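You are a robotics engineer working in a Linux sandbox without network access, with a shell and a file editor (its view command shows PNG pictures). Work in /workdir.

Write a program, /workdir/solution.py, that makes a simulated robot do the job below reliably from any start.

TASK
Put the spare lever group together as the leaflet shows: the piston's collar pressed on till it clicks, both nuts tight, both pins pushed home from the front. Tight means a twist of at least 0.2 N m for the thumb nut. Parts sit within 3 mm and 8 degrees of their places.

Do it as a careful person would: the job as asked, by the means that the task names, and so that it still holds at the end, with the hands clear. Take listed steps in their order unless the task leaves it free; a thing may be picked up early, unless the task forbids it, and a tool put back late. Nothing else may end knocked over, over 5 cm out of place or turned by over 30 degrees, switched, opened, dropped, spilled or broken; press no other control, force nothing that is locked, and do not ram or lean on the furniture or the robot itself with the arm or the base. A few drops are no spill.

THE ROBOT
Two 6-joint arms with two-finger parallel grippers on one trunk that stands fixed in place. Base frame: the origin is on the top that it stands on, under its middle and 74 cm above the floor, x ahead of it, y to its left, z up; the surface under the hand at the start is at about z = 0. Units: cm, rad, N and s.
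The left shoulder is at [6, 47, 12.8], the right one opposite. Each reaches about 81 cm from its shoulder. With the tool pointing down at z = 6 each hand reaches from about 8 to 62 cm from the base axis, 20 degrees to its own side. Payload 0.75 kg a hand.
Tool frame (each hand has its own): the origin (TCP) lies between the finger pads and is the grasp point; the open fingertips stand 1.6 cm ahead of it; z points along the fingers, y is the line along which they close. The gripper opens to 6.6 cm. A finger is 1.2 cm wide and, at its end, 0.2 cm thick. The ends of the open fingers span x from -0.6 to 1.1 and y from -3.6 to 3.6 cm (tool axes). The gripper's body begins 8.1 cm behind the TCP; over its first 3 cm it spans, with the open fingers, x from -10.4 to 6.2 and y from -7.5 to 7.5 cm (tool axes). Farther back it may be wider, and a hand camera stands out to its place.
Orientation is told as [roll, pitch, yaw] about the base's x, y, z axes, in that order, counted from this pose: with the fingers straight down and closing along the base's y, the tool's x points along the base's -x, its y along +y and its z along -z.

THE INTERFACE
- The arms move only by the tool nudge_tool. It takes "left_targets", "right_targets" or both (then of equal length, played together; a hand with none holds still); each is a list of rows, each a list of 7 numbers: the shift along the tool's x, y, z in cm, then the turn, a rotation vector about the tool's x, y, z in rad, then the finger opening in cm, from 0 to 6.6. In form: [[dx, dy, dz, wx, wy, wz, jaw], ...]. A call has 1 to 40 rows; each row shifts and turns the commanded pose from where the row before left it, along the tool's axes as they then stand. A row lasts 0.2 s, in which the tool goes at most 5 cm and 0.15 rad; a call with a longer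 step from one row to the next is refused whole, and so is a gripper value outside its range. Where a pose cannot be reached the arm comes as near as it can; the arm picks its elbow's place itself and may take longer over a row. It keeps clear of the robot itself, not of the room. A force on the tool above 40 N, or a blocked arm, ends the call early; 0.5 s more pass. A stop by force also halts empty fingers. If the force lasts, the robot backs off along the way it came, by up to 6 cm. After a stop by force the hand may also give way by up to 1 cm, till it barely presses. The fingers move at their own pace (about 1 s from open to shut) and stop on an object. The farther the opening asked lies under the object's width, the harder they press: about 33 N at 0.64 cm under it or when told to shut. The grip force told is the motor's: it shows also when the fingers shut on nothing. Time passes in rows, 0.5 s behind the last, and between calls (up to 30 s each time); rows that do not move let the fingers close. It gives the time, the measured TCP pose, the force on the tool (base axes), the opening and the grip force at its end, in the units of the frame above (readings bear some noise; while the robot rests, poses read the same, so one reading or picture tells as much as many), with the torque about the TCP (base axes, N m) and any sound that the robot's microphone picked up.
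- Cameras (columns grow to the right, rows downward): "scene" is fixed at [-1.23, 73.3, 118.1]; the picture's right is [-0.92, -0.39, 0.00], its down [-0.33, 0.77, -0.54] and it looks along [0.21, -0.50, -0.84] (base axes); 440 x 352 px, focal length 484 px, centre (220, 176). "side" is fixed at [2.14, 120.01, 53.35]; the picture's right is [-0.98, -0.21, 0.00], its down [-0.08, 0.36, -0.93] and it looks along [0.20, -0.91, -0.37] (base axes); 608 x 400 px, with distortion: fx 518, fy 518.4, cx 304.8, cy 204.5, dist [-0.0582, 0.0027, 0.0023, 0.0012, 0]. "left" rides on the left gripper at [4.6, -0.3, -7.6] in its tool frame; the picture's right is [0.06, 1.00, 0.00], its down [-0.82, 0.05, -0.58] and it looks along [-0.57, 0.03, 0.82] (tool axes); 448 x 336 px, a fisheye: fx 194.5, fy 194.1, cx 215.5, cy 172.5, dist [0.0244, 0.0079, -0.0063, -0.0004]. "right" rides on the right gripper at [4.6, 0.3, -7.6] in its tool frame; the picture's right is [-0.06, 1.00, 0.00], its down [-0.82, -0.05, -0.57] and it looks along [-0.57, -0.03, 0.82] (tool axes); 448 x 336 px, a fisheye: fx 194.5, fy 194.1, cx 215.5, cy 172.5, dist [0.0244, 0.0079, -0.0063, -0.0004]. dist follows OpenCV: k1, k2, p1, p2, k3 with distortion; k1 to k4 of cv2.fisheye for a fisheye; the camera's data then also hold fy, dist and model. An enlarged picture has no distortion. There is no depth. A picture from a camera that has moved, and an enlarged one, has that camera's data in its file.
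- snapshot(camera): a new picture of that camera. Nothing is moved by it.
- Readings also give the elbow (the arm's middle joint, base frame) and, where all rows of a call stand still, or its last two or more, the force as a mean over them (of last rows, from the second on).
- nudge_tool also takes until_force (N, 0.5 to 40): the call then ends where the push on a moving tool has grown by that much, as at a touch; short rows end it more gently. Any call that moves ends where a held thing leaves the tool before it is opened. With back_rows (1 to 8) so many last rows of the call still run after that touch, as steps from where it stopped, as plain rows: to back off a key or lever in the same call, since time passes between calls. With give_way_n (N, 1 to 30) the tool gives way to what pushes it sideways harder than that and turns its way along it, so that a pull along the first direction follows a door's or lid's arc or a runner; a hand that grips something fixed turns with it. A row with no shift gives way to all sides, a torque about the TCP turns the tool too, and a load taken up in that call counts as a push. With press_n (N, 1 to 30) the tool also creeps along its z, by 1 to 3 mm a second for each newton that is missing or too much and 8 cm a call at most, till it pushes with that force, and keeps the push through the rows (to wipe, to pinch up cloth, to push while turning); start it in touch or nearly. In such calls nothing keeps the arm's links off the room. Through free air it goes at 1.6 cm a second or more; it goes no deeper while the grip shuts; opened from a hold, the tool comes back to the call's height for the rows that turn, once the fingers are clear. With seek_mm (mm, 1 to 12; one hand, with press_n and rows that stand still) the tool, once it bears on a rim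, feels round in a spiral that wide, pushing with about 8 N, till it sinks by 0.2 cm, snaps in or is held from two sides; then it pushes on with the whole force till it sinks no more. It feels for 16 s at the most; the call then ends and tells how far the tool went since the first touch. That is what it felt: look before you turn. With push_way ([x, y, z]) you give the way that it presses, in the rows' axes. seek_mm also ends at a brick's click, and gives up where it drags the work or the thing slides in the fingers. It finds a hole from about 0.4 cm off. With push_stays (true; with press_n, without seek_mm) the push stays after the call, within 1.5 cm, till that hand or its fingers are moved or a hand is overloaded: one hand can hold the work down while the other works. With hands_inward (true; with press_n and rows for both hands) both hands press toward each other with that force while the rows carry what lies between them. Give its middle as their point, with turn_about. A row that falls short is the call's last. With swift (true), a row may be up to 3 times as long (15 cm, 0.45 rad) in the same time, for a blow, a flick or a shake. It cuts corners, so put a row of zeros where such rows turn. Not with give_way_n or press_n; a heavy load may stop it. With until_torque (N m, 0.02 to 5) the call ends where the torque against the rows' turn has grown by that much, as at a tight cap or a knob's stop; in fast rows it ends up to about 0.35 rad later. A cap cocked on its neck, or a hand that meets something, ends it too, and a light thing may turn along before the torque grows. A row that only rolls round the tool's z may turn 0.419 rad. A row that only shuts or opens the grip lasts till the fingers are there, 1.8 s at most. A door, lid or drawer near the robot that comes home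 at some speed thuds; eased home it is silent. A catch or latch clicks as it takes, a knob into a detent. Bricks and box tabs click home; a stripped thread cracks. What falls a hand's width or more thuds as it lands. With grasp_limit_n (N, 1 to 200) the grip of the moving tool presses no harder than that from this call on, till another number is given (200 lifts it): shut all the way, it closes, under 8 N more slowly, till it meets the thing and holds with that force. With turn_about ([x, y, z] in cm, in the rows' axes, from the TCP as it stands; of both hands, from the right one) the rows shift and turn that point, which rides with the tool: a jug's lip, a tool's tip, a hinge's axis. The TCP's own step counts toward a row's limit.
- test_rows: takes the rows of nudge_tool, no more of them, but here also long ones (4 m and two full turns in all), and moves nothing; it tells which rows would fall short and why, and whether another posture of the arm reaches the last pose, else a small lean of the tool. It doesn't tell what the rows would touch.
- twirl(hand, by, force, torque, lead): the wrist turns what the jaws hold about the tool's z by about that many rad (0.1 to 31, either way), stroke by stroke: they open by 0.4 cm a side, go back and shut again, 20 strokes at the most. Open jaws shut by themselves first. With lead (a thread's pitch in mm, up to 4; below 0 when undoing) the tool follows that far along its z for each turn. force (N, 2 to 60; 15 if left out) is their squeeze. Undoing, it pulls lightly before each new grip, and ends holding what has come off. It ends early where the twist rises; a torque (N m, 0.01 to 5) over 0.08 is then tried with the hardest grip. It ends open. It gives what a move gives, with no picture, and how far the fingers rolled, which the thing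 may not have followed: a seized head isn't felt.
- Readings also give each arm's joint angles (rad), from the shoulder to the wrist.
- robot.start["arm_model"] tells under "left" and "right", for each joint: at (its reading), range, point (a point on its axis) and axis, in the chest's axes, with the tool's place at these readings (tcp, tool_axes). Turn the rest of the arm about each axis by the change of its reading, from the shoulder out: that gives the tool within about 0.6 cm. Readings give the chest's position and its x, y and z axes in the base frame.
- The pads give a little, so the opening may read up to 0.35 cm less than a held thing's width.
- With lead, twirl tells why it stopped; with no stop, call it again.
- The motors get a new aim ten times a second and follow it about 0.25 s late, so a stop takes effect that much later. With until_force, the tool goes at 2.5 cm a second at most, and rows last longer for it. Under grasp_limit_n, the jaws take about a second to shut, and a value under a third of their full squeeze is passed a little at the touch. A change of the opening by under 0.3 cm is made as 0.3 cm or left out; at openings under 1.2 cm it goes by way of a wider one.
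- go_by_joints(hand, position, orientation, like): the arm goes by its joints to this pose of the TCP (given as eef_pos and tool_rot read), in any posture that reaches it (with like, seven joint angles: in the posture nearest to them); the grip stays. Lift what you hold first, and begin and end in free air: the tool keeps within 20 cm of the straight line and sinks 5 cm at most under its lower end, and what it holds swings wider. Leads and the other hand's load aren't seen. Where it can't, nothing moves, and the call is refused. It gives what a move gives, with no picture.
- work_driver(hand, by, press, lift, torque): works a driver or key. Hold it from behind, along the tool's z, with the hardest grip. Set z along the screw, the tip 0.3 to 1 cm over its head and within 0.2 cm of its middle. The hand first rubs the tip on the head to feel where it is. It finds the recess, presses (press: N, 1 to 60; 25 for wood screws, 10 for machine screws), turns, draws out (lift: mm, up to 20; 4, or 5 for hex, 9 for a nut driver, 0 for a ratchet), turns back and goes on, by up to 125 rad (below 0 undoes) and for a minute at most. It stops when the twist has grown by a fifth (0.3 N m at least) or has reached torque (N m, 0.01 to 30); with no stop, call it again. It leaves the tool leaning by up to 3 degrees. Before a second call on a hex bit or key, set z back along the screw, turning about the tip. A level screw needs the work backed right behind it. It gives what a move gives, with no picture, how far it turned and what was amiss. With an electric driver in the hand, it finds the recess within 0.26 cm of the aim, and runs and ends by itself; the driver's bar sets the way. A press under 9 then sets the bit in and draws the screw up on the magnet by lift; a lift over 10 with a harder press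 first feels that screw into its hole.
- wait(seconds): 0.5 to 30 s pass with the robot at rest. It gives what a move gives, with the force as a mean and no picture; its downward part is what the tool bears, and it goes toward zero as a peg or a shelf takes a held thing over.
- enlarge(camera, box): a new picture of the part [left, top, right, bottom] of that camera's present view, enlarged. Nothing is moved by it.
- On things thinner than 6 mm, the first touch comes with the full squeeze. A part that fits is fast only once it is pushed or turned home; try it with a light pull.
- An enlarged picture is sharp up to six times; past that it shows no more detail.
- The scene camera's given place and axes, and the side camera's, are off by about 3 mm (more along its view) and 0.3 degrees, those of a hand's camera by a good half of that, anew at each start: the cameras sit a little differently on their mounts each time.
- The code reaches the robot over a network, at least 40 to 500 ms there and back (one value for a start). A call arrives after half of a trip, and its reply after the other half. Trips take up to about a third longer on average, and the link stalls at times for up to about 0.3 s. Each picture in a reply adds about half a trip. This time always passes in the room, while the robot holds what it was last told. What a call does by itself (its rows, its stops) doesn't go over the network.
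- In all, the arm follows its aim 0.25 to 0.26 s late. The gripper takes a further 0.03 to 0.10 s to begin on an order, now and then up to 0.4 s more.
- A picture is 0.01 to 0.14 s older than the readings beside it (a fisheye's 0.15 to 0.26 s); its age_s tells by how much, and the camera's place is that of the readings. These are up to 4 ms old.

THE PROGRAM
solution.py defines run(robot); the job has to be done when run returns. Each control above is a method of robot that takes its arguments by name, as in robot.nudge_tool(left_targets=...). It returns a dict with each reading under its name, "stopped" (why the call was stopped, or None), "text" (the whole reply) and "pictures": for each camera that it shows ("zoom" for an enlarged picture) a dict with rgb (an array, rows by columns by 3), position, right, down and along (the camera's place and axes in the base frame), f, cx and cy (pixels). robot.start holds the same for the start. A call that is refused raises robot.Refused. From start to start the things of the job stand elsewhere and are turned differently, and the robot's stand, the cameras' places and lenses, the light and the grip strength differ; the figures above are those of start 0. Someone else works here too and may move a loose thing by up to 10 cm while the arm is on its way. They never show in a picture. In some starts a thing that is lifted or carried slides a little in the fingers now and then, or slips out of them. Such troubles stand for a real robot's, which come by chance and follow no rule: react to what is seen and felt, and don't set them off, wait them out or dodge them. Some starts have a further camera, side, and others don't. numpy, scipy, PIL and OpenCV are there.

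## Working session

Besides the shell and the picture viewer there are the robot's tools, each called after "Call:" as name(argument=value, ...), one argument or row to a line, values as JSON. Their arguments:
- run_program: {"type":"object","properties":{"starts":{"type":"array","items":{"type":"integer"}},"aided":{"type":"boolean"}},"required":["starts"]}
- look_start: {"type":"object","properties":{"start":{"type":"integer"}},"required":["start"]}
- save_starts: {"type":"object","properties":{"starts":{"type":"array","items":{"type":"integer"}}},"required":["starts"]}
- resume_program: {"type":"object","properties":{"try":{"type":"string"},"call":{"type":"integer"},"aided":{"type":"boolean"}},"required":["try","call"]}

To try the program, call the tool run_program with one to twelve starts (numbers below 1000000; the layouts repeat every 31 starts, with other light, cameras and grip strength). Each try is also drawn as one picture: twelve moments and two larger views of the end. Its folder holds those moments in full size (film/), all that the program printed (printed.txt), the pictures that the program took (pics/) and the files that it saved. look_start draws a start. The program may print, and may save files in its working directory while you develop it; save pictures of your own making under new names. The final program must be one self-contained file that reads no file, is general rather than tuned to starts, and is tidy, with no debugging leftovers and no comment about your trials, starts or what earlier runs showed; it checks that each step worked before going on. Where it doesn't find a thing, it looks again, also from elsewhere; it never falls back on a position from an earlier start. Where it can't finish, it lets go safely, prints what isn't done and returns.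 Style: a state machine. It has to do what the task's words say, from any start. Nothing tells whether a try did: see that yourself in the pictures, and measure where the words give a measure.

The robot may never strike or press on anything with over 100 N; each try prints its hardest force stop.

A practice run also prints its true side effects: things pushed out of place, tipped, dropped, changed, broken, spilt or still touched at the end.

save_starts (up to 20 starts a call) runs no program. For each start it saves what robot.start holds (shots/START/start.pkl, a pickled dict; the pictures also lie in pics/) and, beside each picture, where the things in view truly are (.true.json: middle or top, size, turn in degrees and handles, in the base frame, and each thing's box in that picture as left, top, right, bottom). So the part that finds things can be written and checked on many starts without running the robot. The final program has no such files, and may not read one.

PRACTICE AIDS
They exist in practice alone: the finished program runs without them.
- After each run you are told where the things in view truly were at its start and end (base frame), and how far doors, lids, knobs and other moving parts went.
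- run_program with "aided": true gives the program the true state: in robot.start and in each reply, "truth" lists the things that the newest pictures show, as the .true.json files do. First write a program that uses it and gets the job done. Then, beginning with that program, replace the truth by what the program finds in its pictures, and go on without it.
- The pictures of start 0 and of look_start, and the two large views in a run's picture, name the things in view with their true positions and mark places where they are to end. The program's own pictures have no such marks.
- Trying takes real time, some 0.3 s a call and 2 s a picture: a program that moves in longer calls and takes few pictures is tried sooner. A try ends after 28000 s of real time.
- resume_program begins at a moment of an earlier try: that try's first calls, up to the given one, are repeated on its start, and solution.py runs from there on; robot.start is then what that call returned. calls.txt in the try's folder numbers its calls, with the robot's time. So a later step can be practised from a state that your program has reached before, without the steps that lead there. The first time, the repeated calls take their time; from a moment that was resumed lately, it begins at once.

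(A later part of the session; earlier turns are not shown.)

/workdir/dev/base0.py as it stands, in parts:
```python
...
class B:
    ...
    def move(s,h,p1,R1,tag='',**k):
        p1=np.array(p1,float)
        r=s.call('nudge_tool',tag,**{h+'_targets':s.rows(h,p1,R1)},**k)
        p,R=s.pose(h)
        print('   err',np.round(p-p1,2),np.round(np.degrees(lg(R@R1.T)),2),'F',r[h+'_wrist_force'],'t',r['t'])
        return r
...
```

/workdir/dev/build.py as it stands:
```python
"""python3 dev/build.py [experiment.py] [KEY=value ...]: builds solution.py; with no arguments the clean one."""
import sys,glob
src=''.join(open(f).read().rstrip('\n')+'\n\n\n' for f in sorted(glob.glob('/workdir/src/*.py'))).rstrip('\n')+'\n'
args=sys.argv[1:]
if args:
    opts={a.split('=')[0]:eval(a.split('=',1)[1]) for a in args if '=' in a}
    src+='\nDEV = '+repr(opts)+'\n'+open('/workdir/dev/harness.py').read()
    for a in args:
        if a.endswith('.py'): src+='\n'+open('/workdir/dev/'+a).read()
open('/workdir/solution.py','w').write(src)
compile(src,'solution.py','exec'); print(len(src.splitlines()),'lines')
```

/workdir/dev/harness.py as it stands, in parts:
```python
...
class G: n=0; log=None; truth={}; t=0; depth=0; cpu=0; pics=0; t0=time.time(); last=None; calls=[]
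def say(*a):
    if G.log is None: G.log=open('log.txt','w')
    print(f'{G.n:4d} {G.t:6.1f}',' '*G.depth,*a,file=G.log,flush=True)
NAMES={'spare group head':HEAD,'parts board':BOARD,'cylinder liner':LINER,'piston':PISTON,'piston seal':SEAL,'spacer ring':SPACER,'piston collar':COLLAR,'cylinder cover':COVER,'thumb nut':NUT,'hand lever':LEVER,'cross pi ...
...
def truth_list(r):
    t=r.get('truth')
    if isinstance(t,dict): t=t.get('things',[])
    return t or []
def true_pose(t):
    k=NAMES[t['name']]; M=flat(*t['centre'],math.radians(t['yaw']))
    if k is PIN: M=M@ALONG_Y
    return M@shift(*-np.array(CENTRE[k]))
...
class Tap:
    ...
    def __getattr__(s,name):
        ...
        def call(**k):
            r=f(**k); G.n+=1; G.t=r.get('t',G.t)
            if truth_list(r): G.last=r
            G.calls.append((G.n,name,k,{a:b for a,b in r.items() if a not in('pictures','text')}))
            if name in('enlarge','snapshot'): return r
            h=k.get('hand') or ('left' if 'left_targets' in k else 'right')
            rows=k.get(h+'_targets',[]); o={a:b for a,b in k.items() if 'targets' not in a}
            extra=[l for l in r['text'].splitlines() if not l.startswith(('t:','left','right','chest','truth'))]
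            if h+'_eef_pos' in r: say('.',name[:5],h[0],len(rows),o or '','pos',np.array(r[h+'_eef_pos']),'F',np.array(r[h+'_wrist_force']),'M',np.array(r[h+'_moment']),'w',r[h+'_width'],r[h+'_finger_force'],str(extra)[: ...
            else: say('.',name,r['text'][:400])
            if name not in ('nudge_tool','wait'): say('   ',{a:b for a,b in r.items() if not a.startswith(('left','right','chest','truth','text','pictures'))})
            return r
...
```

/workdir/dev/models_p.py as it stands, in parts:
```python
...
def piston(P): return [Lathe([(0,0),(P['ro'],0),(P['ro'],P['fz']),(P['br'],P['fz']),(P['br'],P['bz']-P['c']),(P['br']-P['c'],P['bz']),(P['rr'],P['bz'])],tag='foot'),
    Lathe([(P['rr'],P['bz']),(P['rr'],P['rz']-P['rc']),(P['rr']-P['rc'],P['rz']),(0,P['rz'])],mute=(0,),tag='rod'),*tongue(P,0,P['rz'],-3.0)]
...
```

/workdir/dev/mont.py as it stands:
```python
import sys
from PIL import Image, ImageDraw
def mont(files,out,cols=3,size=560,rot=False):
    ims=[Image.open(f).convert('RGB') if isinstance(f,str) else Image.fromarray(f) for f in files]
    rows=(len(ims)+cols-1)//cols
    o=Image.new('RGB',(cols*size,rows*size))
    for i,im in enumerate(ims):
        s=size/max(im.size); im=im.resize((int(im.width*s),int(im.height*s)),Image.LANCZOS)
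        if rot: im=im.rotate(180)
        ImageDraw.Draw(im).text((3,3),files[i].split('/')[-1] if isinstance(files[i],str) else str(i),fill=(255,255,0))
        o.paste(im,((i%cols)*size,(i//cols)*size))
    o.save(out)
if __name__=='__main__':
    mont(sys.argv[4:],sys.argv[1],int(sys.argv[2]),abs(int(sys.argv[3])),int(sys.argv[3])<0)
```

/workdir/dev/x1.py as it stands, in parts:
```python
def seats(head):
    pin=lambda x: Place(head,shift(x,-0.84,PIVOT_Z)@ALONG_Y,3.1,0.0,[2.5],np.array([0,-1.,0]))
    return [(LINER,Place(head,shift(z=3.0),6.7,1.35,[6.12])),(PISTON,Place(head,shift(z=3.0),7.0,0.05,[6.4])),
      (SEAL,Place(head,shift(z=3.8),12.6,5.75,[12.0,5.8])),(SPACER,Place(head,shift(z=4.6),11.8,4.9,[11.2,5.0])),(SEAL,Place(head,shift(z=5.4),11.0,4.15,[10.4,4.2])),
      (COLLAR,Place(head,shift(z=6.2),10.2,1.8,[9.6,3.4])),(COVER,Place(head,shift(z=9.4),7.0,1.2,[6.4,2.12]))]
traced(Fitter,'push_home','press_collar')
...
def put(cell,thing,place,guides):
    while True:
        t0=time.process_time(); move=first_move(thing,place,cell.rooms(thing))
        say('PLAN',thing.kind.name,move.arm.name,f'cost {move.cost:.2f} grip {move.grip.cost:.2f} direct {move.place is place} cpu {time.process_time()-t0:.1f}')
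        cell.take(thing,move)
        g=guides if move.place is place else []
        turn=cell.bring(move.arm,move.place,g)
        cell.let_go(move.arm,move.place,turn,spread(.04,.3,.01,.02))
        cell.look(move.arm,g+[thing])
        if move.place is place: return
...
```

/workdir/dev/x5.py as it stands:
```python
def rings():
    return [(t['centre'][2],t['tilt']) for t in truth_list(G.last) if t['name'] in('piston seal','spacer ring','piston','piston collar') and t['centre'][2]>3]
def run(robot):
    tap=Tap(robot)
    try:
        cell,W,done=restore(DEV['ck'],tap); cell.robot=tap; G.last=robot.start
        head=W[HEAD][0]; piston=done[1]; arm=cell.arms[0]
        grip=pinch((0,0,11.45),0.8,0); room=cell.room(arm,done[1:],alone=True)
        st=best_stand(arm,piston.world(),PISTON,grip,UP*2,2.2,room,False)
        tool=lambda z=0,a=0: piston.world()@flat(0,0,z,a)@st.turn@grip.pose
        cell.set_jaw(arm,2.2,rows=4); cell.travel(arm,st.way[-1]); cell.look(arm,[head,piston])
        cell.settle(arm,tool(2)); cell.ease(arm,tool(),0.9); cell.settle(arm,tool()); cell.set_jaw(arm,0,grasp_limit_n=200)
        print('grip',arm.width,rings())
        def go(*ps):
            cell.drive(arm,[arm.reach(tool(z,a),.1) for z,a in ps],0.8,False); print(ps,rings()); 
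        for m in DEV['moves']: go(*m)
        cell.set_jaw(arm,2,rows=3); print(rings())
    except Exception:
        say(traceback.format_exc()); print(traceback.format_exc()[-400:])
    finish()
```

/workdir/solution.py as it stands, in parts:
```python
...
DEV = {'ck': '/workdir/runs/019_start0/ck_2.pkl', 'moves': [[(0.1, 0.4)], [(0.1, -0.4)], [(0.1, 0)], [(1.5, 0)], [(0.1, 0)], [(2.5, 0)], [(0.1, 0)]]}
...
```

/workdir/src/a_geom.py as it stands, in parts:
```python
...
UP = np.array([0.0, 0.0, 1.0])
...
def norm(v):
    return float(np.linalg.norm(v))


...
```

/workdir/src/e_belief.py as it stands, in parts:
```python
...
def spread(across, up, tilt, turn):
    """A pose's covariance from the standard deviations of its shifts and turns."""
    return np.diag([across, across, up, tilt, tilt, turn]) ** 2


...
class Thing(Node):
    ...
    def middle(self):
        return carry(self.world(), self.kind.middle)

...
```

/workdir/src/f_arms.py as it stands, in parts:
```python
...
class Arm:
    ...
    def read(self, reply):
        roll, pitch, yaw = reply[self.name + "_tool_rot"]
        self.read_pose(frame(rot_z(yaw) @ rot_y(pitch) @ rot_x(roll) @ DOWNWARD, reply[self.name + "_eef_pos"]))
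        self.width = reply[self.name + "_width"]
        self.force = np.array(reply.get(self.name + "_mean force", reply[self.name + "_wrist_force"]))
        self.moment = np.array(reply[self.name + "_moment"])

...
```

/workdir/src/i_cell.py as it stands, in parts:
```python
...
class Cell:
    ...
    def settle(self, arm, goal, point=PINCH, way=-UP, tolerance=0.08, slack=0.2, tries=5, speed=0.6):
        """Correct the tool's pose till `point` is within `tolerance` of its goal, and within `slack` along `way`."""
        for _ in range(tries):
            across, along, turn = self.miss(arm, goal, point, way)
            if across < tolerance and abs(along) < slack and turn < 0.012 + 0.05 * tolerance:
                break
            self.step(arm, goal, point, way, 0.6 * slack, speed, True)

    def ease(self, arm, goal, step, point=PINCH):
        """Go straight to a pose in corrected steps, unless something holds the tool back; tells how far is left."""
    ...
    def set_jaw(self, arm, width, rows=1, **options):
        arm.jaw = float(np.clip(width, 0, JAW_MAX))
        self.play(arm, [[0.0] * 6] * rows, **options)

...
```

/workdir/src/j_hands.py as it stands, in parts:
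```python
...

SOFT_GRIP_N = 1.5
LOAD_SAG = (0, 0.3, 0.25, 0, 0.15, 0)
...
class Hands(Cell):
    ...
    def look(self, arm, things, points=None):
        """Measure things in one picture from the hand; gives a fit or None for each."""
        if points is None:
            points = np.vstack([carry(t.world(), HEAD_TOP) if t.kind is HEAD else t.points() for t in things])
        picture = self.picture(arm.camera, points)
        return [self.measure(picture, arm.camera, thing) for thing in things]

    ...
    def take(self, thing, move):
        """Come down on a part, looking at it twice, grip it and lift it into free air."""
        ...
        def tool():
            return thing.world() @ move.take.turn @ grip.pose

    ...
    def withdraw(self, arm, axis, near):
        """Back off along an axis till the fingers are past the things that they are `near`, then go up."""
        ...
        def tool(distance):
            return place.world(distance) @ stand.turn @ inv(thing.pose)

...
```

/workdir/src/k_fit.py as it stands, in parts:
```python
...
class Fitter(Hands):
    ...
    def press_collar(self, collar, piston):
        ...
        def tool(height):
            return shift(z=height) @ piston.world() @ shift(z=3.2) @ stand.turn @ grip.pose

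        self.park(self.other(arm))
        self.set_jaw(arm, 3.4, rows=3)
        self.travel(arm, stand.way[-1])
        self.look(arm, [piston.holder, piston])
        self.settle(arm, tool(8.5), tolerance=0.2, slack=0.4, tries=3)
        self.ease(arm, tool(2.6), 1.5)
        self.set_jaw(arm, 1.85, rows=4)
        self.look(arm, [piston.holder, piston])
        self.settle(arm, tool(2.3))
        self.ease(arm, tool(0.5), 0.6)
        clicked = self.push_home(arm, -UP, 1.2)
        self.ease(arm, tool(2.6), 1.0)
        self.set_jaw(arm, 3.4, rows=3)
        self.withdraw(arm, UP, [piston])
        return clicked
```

```bash
cd /workdir; python3 - <<'E'
p='dev/x5.py'; s=open(p).read()
s=s.replace('''        for m in DEV['moves']: go(*m)
        cell.set_jaw(arm,2,rows=3); print(rings())
''','''        for h in DEV['drops']:
            go((h,0)); cell.set_jaw(arm,1.6,rows=3); print('dropped',rings()); go((0,0)); cell.settle(arm,tool()); cell.set_jaw(arm,0,grasp_limit_n=200)
        cell.set_jaw(arm,2,rows=3); print(rings())
''')
open(p,'w').write(s)
E
python3 dev/build.py x1.py x5.py "ck='/workdir/runs/019_start0/ck_2.pkl'" "drops=[1,1,2,2,3]"
```

```text
1812 lines
```

Call:
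resume_program(
  try="019_start0",
  call=117,
  aided=true,
)

```text
start 0: the program ran to its end; ended at 205 s after 37 calls; force stops 0; side effects: none; picture: runs/021_start0/film.png
truly, at the start (base frame, cm): spare group head middle [27.0, 6.0, 7.9], turned 89.0 degrees; cylinder liner middle [47.2, 15.1, 3.2], turned 58.0 degrees; piston middle [42.8, 34.7, 6.4], turned -104.0 degrees; piston seal middle [23.0, 31.2, 0.4], turned -112.0 degrees; piston seal middle [28.5, 39.6, 0.4], turned -136.0 degrees; spacer ring middle [39.2, 6.1, 0.4], turned 13.0 degrees; cylinder cover middle [29.2, -18.7, 2.3], turned -63.0 degrees; hand lever middle [42.4, -19.5, 3.9], turned -63.0 degrees; cross pin middle [36.0, -26.0, 3.4], turned -63.0 degrees; cross pin middle [38.2, -30.4, 3.4], turned -63.0 degrees; piston collar middle [34.5, 25.3, 0.8], turned -52.0 degrees; thumb nut middle [26.9, -29.9, 1.6], turned -63.0 degrees; thumb nut middle [31.8, -35.2, 1.6], turned 98.0 degrees; parts board middle [34.3, -23.4, 2.4], turned -63.0 degrees; lever group leaflet middle [64.3, 2.2, 13.3], turned -91.0 degrees; mill crank middle [41.6, 49.2, 16.3], turned -90.0 degrees
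truly, at the end (base frame, cm): spare group head middle [27.0, 6.0, 7.9], turned 89.0 degrees; cylinder liner middle [27.0, 2.1, 6.4], turned 134.0 degrees; piston middle [27.1, 2.0, 9.4], turned -91.0 degrees; piston seal middle [27.0, 2.1, 5.9], turned -25.0 degrees; piston seal middle [28.5, 39.6, 0.4], turned -136.0 degrees; spacer ring middle [39.2, 6.1, 0.4], turned 13.0 degrees; cylinder cover middle [29.2, -18.7, 2.3], turned -63.0 degrees; hand lever middle [42.4, -19.5, 3.9], turned -63.0 degrees; cross pin middle [36.0, -26.0, 3.4], turned -63.0 degrees; piston collar middle [34.5, 25.3, 0.8], turned -52.0 degrees; thumb nut middle [26.9, -29.9, 1.6], turned -63.0 degrees; thumb nut middle [31.8, -35.2, 1.6], turned 98.0 degrees; parts board middle [34.3, -23.4, 2.4], turned -63.0 degrees; lever group leaflet middle [64.3, 2.2, 13.3], turned -91.0 degrees
grip 0.8 [(9.4, 1), (6.0, 19)]
((1, 0),) [(10.7, 0), (7.2, 19)]
dropped [(9.4, 0), (5.9, 19)]
((0, 0),) [(9.4, 0), (5.9, 19)]
((1, 0),) [(9.9, 1), (6.5, 18)]
dropped [(9.4, 0), (5.9, 18)]
((0, 0),) [(9.4, 0), (5.9, 18)]
((2, 0),) [(11.2, 1), (7.7, 18)]
dropped [(9.4, 0), (5.9, 18)]
((0, 0),) [(9.4, 0), (5.9, 18)]
((2, 0),) [(11.0, 1), (7.6, 18)]
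dropped [(9.4, 0), (5.9, 18)]
((0, 0),) [(9.4, 0), (5.9, 18)]
((3, 0),) [(12.0, 1), (8.6, 22)]
dropped [(9.4, 0), (5.9, 19)]
((0, 0),) [(9.4, 0), (5.9, 19)]
[(9.4, 0), (5.9, 18)]
calls 154 t 205.1 real 30 cpu 1
```

```bash
cd /workdir; for r in 012_start0 012_start9 011_start0 011_start9 013_start0; do echo $r; grep -A4 "grasp_limit_n" runs/$r/log.txt | grep -E "nudge|seal" | cut -c1-190 | tail -8; done
```

```text
012_start0
  63   80.7   . nudge l 1 {'grasp_limit_n': 200} pos [42.73 34.44 12.78] F [0.8 0.6 6.3] M [0.1  0.09 0.01] w 0.8 32.7 
  64   82.0   . nudge l 4  pos [42.61 34.47 15.65] F [ 2.1  1.  -7.7] M [-0.06 -0.22  0.  ] w 0.8 32.9 
  88  113.5   . nudge l 3 {'grasp_limit_n': 200} pos [27.1   1.86 16.41] F [  4.5 -11.8   2.7] M [ 0.14  0.14 -0.03] w 1.6 0.0 
  89  115.1    . nudge l 5  pos [27.11  2.1  22.3 ] F [-6.9 12.2 -6.1] M [-0.2  -0.09  0.01] w 1.6 0.0 
 101  134.6   . nudge l 1 {'grasp_limit_n': 5.0} pos [23.08 31.07  1.74] F [ 0.1 -0.9  2.5] M [ 0.11  0.1  -0.03] w 4.45 3.4 
 102  135.8   . nudge l 3  pos [22.86 31.26  4.24] F [ 0.7 -0.1 -6.6] M [-0.13 -0.16  0.02] w 4.43 3.1 
 103  135.8     see seal REJECTED score 0.41 n 900 chi 15.9 off [-0.02 -0.06  0.47] [-5.2 -0.2 -0.7] sd 0.14 err [ 0.11 -0.05 -0.02] tilt 0.2/0 yaw -111.9/-113.0 cpu 0.3
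 104  135.8     see seal REJECTED score 0.42 n 896 chi 1.7 off [-0.02 -0.06  0.47] [-5.3 -0.7  0.1] sd 0.42 err [ 0.12 -0.06 -0.01] tilt 0.2/0 yaw -111.9/-113.0 cpu 0.3
012_start9
  29   37.4   . nudge r 1 {'grasp_limit_n': 200} pos [19.19 10.01  6.61] F [ 3.9 15.6  2.1] M [-0.21 -0.02  0.02] w 5.88 27.9 
  30   38.8   . nudge r 4  pos [19.01  9.73  9.22] F [ 0.1 -1.  -5.7] M [0.21 0.01 0.04] w 5.88 27.8 
  52   66.3   . nudge r 3 {'grasp_limit_n': 200} pos [32.36 -2.04 10.87] F [0.6 2.9 0.6] M [-0.14  0.06 -0.03] w 6.59 0.0 
  53   67.7    . nudge r 4  pos [32.07 -2.23 14.1 ] F [ 0.6 -1.  -4.7] M [ 0.15 -0.12  0.  ] w 6.59 0.1 
  69   93.9   . nudge l 1 {'grasp_limit_n': 200} pos [39.69 23.12 12.39] F [ 3.  -1.4  4.3] M [ 0.21  0.3  -0.1 ] w 1.52 28.3 
011_start0
  30   35.8   . nudge l 1 {'grasp_limit_n': 200} pos [47.58 14.9   6.87] F [-5.7  3.9  0.4] M [ 0.   -0.03 -0.02] w 5.81 32.3 
  31   37.3   . nudge l 4  pos [47.57 14.9   9.74] F [ 1.1  0.1 -4.9] M [-0.18 -0.13  0.  ] w 5.81 32.7 
011_start9
013_start0
  48   61.8    . nudge l 4  pos [27.03  2.09 15.08] F [ 0.1 -1.  -4.2] M [-0.2  -0.14  0.  ] w 6.59 0.1 
  59   77.4   . nudge l 1 {'grasp_limit_n': 200} pos [42.61 34.35 13.08] F [ 1.7 -0.9  0.4] M [0.03 0.09 0.  ] w 0.8 33.4 
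  60   78.8   . nudge l 4  pos [42.66 34.32 16.42] F [ 1.   0.4 -9.2] M [ 0.   -0.24 -0.06] w 0.8 32.4 
  79  103.9   . nudge l 3 {'grasp_limit_n': 200} pos [27.05  1.86 17.  ] F [  5.9 -13.1   3.2] M [ 0.24  0.02 -0.02] w 1.6 0.1 
  80  105.4    . nudge l 4  pos [27.14  1.88 22.06] F [-5.6 11.6 -5.7] M [-0.2  -0.14  0.03] w 1.6 0.0 
  91  123.7   . nudge l 1 {'grasp_limit_n': 1.5} pos [23.25 30.96  1.87] F [-3.3  1.8  3. ] M [ 0.13  0.01 -0.03] w 4.6 1.3 
  92  124.9   . nudge l 3  pos [23.29 30.87  4.56] F [ 0.2  0.3 -6.4] M [-0.14 -0.19  0.01] w 4.6 1.1 
  93  124.9     see seal OK score 0.42 n 900 chi 7.8 off [-0.    0.01 -0.22] [ 4.7  1.2 -1.3] sd 0.14 err [ 0.06 -0.05  0.19] tilt 4.3/0 yaw -35.7/-113.0 cpu 0.4
```

```bash
cd /workdir; sed -i 's/SOFT_GRIP_N = 1.5/SOFT_GRIP_N = 4.0/' src/j_hands.py; sed -i 's/(COLLAR,Place(head,shift(z=6.2),10.2,1.8,\[9.6,3.4\]))/(COLLAR,Place(head,shift(z=6.2),10.2,4.4,[9.6,7.8]))/' dev/x1.py
python3 - <<'E'
p='/workdir/src/k_fit.py'; s=open(p).read()
s=s.replace('''        self.ease(arm, tool(2.6), 1.5)
        self.set_jaw(arm, 1.85, rows=4)
        self.look(arm, [piston.holder, piston])
        self.settle(arm, tool(2.3))
        self.ease(arm, tool(0.5), 0.6)
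''','''        self.ease(arm, tool(5.2), 1.5)
        self.set_jaw(arm, 1.85, rows=4)
        self.look(arm, [piston.holder, piston])
        self.settle(arm, tool(5.0))
        self.ease(arm, tool(0.5), 0.7)
''').replace("self.ease(arm, tool(2.6), 1.0)","self.ease(arm, tool(3.0), 1.5)")
open(p,'w').write(s)
p='/workdir/dev/harness.py'; s=open(p).read()
s=s.replace("str(extra)[:400] if extra else '')","str(extra)[:400] if extra else '',[(t['centre'][2],t['tilt']) for t in truth_list(r) if t['name'] in DEV.get('watch',())] or '')")
open(p,'w').write(s)
E
python3 dev/build.py x1.py "ck='/workdir/runs/019_start0/ck_4.pkl'" "watch=('piston seal','spacer ring','piston collar','cylinder liner','cylinder cover')"
```

```text
1790 lines
```

Call:
resume_program(
  try="019_start0",
  call=181,
  aided=true,
)

```text
start 0: the program ran to its end; ended at 257 s after 10 calls; force stops 0; side effects: none; picture: runs/022_start0/film.png
truly, at the start (base frame, cm): spare group head middle [27.0, 6.0, 7.9], turned 89.0 degrees; cylinder liner middle [47.2, 15.1, 3.2], turned 58.0 degrees; piston middle [42.8, 34.7, 6.4], turned -104.0 degrees; piston seal middle [23.0, 31.2, 0.4], turned -112.0 degrees; piston seal middle [28.5, 39.6, 0.4], turned -136.0 degrees; spacer ring middle [39.2, 6.1, 0.4], turned 13.0 degrees; cylinder cover middle [29.2, -18.7, 2.3], turned -63.0 degrees; hand lever middle [42.4, -19.5, 3.9], turned -63.0 degrees; cross pin middle [36.0, -26.0, 3.4], turned -63.0 degrees; cross pin middle [38.2, -30.4, 3.4], turned -63.0 degrees; piston collar middle [34.5, 25.3, 0.8], turned -52.0 degrees; thumb nut middle [26.9, -29.9, 1.6], turned -63.0 degrees; thumb nut middle [31.8, -35.2, 1.6], turned 98.0 degrees; parts board middle [34.3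, -23.4, 2.4], turned -63.0 degrees; lever group leaflet middle [64.3, 2.2, 13.3], turned -91.0 degrees; mill crank middle [41.6, 49.2, 16.3], turned -90.0 degrees
truly, at the end (base frame, cm): spare group head middle [27.0, 6.0, 7.9], turned 89.0 degrees; cylinder liner middle [26.9, 2.0, 6.4], turned 134.0 degrees; piston middle [27.0, 2.0, 9.4], turned -91.0 degrees; piston seal middle [27.0, 2.0, 5.8], turned -24.0 degrees; piston seal middle [27.0, 1.9, 8.4], turned 140.0 degrees; spacer ring middle [26.9, 2.0, 6.6], turned -60.0 degrees; cylinder cover middle [29.2, -18.7, 2.3], turned -63.0 degrees; hand lever middle [42.4, -19.5, 3.9], turned -63.0 degrees; cross pin middle [36.0, -26.0, 3.4], turned -63.0 degrees; piston collar middle [34.5, 25.4, 0.8], turned -51.0 degrees; thumb nut middle [26.9, -29.9, 1.6], turned -63.0 degrees; thumb nut middle [31.8, -35.2, 1.6], turned 98.0 degrees; worn cone burr middle [27.6, 46.4, 2.0], turned -90.0 degrees; mill crank middle [41.6, 49.2, 16.3], turned -90.0 degrees; coffee mill middle [41.6, 53.4, 8.2], turned -90.0 degrees; cone burr middle [41.6, 53.4, 8.6], turned -90.0 degrees
in drive
    self.play(arm, arm.rows_through(postures, speed) + [[0.0] * 6])
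    ~~~~~~~~~^^^^^^^^^^^^^^^^^^^^^^^^^^^^^^^^^^^^^^^^^^^^^^^^^^^^^^
  File "solution.py", line 1293, in play
    raise Trouble(f"the {arm.name} arm stopped: {reply['stopped']}")
<run_path>.Trouble: the left arm stopped: stopped in row 4 (left hand): the held thing left the tool; the commanded pose is now the measured one

calls 191 t 257.2 real 50 cpu 1
```

```bash
cd /workdir; cut -c1-250 runs/022_start0/log.txt | head -24;  python3 dev/mont.py /tmp/m.png 3 500 $(ls runs/022_start0/v*.jpg | tail -2) $(ls runs/022_start0/film/* | tail -1)
```

```text
 181    0.0  PLAN collar left cost 0.00 grip 0.00 direct True cpu 0.1
 181    0.0  take(collar,_)
 181    0.0   park(right)
 182  243.7   . nudge l 1  pos [27.06  1.8  19.39] F [-5.8 12.1 -4. ] M [-0.17 -0.12  0.01] w 4.07 0.0  [(6.4, 0), (5.8, 14), (8.4, 42), (6.6, 14), (2.3, 0), (0.8, 0)]
 182  243.7   travel(left,_)
 183  247.2    . nudge l 14  pos [34.68 25.24 17.02] F [ 6.2 -5.7  1.7] M [ 0.13  0.15 -0.04] w 4.07 0.1  [(6.4, 0), (5.8, 14), (8.4, 42), (6.6, 14), (2.3, 0), (0.8, 0)]
 184  249.2    . nudge l 7  pos [34.58 25.16  8.8 ] F [1.6 0.3 4.2] M [0.09 0.21 0.  ] w 4.07 0.0  [(6.4, 0), (5.8, 14), (8.4, 42), (6.6, 14), (2.3, 0), (0.8, 0)]
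 185  249.2     see collar OK score 0.80 n 801 chi 1.5 off [0.01 0.09 0.13] [ 0.1 -0.1 -0.1] sd 0.20 err [ 0.13 -0.07 -0.01] tilt 0.0/0 yaw -52.0/-52.0 cpu 0.2
 186  251.6   . nudge l 7  pos [34.82 25.06  3.96] F [0.4 0.  3.2] M [ 0.07  0.23 -0.01] w 4.07 0.0  [(6.4, 0), (5.8, 14), (8.4, 42), (6.6, 14), (2.3, 0), (0.8, 0)]
 186  251.6     settled across 0.02 along -0.14 turn 0.2 band [0.13 1.06 0.31 0.16 0.19 0.23]
 187  251.6     see collar OK score 0.81 n 877 chi 1.8 off [-0.02  0.    0.07] [ 0.2 -0.1 -0.1] sd 0.11 err [ 0.16 -0.12 -0.01] tilt 0.0/0 yaw -52.0/-52.0 cpu 0.2
 187  251.6     settled across 0.05 along -0.11 turn 0.1 band [0.13 1.06 0.31 0.16 0.19 0.23]
 187  251.6   ease(left,_,0.90)
 188  253.0    . nudge l 2  pos [34.79 25.07  3.17] F [ 0.4 -0.3  4. ] M [0.09 0.24 0.02] w 4.07 0.0  [(6.4, 0), (5.8, 14), (8.4, 42), (6.6, 14), (2.3, 0), (0.8, 0)]
 189  254.0    . nudge l 2  pos [34.81 25.06  2.48] F [1.5 0.2 3.5] M [0.11 0.19 0.  ] w 4.07 0.1  [(6.4, 0), (5.8, 14), (8.4, 42), (6.6, 14), (2.3, 0), (0.8, 0)]
 189  254.0    -> 0.01
 189  254.0     settled across 0.04 along 0.01 turn 0.1 band [0.13 1.06 0.31 0.16 0.19 0.23]
 190  255.2   . nudge l 1 {'grasp_limit_n': 200} pos [34.79 25.02  2.41] F [ 0.4 -1.4  8.2] M [ 0.31  0.12 -0.07] w 2.55 33.0  [(6.4, 0), (5.8, 14), (8.4, 42), (6.6, 14), (2.3, 0), (0.8, 0)]
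 191  257.2   . nudge l 4  pos [34.72 25.04  5.53] F [ 2.5 -2.8  1. ] M [ 0.12  0.08 -0.02] w 0.0 20.7 ['stopped in row 4 (left hand): the held thing left the tool; the commanded pose is now the measured one'] [(6.4, 0), (5.8, 14), (8.4, 42), (6.6, 1
 191  257.2  Traceback (most recent call last):
  File "solution.py", line 1784, in run
    put(cell,thing,place,[head]+done[1:2]); done.append(thing)
    ~~~^^^^^^^^^^^^^^^^^^^^^^^^^^^^^^^^^^^
  File "solution.py", line 1770, in put
```

View /tmp/m.png

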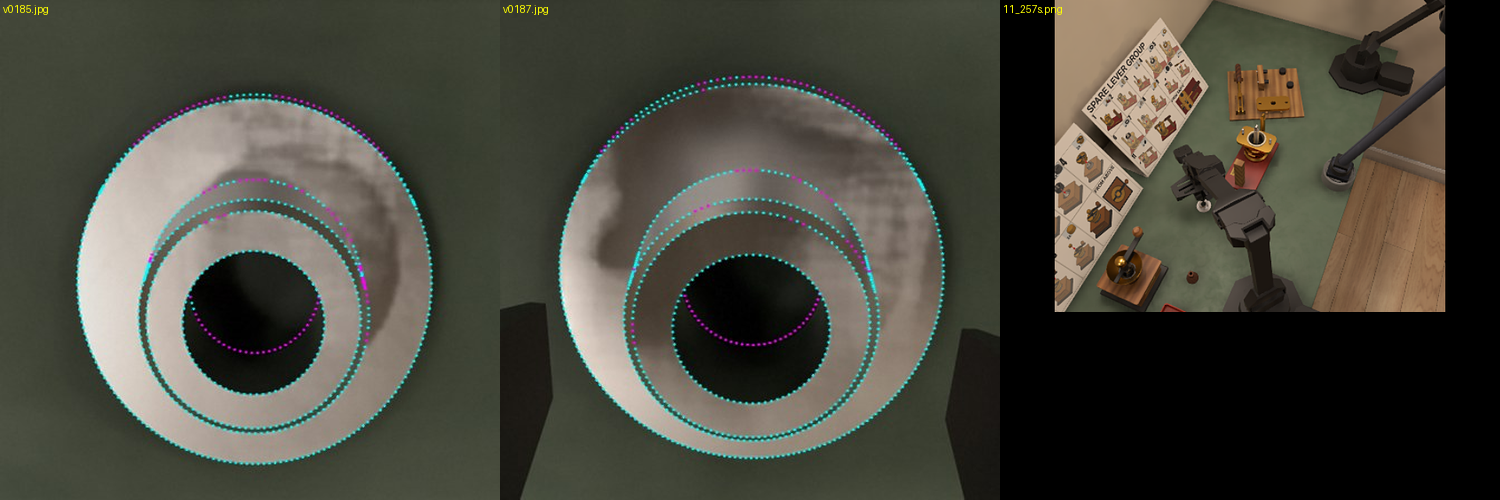

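```bash
cd /workdir; python3 - <<'E'
p='/workdir/dev/x1.py'; s=open(p).read()
s=s.replace('''        cell.take(thing,move)
''','''        try: cell.take(thing,move)
        except Trouble as e:
            print('TROUBLE',e); say('TROUBLE',e); G.fails=getattr(G,'fails',0)+1
            if G.fails>3: raise
            move.arm.held=None; cell.set_jaw(move.arm,6.6,rows=4); cell.withdraw(move.arm,UP,[thing])
            r=cell.robot.snapshot(camera=move.arm.name); r2=cell.robot.snapshot(camera='scene')
            ts=[t for t in truth_list(r)+truth_list(r2) if NAMES.get(t['name']) is thing.kind]
            t=min(ts,key=lambda t:norm(thing.middle()-t['centre'])); thing.put(true_pose(t),spread(.15,.02,.003,.02)); continue
''')
open(p,'w').write(s)
E
python3 dev/build.py x1.py "ck='/workdir/runs/019_start0/ck_4.pkl'" "watch=('piston seal','spacer ring','piston collar','cylinder liner','cylinder cover')"
```

```text
1797 lines
```

Call:
resume_program(
  try="019_start0",
  call=181,
  aided=true,
)

```text
start 0: the program ran to its end; ended at 383 s after 106 calls; force stops 0; side effects: none; picture: runs/023_start0/film.png
truly, at the start (base frame, cm): spare group head middle [27.0, 6.0, 7.9], turned 89.0 degrees; cylinder liner middle [47.2, 15.1, 3.2], turned 58.0 degrees; piston middle [42.8, 34.7, 6.4], turned -104.0 degrees; piston seal middle [23.0, 31.2, 0.4], turned -112.0 degrees; piston seal middle [28.5, 39.6, 0.4], turned -136.0 degrees; spacer ring middle [39.2, 6.1, 0.4], turned 13.0 degrees; cylinder cover middle [29.2, -18.7, 2.3], turned -63.0 degrees; hand lever middle [42.4, -19.5, 3.9], turned -63.0 degrees; cross pin middle [36.0, -26.0, 3.4], turned -63.0 degrees; cross pin middle [38.2, -30.4, 3.4], turned -63.0 degrees; piston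 collar middle [34.5, 25.3, 0.8], turned -52.0 degrees; thumb nut middle [26.9, -29.9, 1.6], turned -63.0 degrees; thumb nut middle [31.8, -35.2, 1.6], turned 98.0 degrees; parts board middle [34.3, -23.4, 2.4], turned -63.0 degrees; lever group leaflet middle [64.3, 2.2, 13.3], turned -91.0 degrees; mill crank middle [41.6, 49.2, 16.3], turned -90.0 degrees
truly, at the end (base frame, cm): spare group head middle [27.0, 6.0, 7.9], turned 89.0 degrees; cylinder liner middle [27.0, 1.9, 6.4], turned 134.0 degrees; piston middle [27.0, 1.9, 9.4], turned -91.0 degrees; piston seal middle [27.0, 1.9, 5.8], turned 140.0 degrees; spacer ring middle [27.0, 1.9, 5.0], turned -60.0 degrees; cylinder cover middle [26.9, 1.9, 10.1], turned 89.0 degrees; hand lever middle [42.4, -19.5, 3.9], turned -63.0 degrees; cross pin middle [36.0, -26.0, 3.4], turned -63.0 degrees; cross pin middle [38.2, -30.4, 3.4], turned -63.0 degrees; piston collar middle [26.9, 1.9, 7.2], turned -95.0 degrees; thumb nut middle [26.9, -29.9, 1.6], turned -63.0 degrees; thumb nut middle [31.8, -35.2, 1.6], turned 98.0 degrees; mill crank middle [41.6, 49.2, 16.3], turned -90.0 degrees; crank nut middle [41.6, 53.4, 16.3], turned -90.0 degrees; mill hopper middle [41.6, 53.4, 11.5], turned -90.0 degrees; worn cone burr middle [27.6, 46.4, 2.0], turned -90.0 degrees
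click False
calls 287 t 383.2 real 109 cpu 8
```

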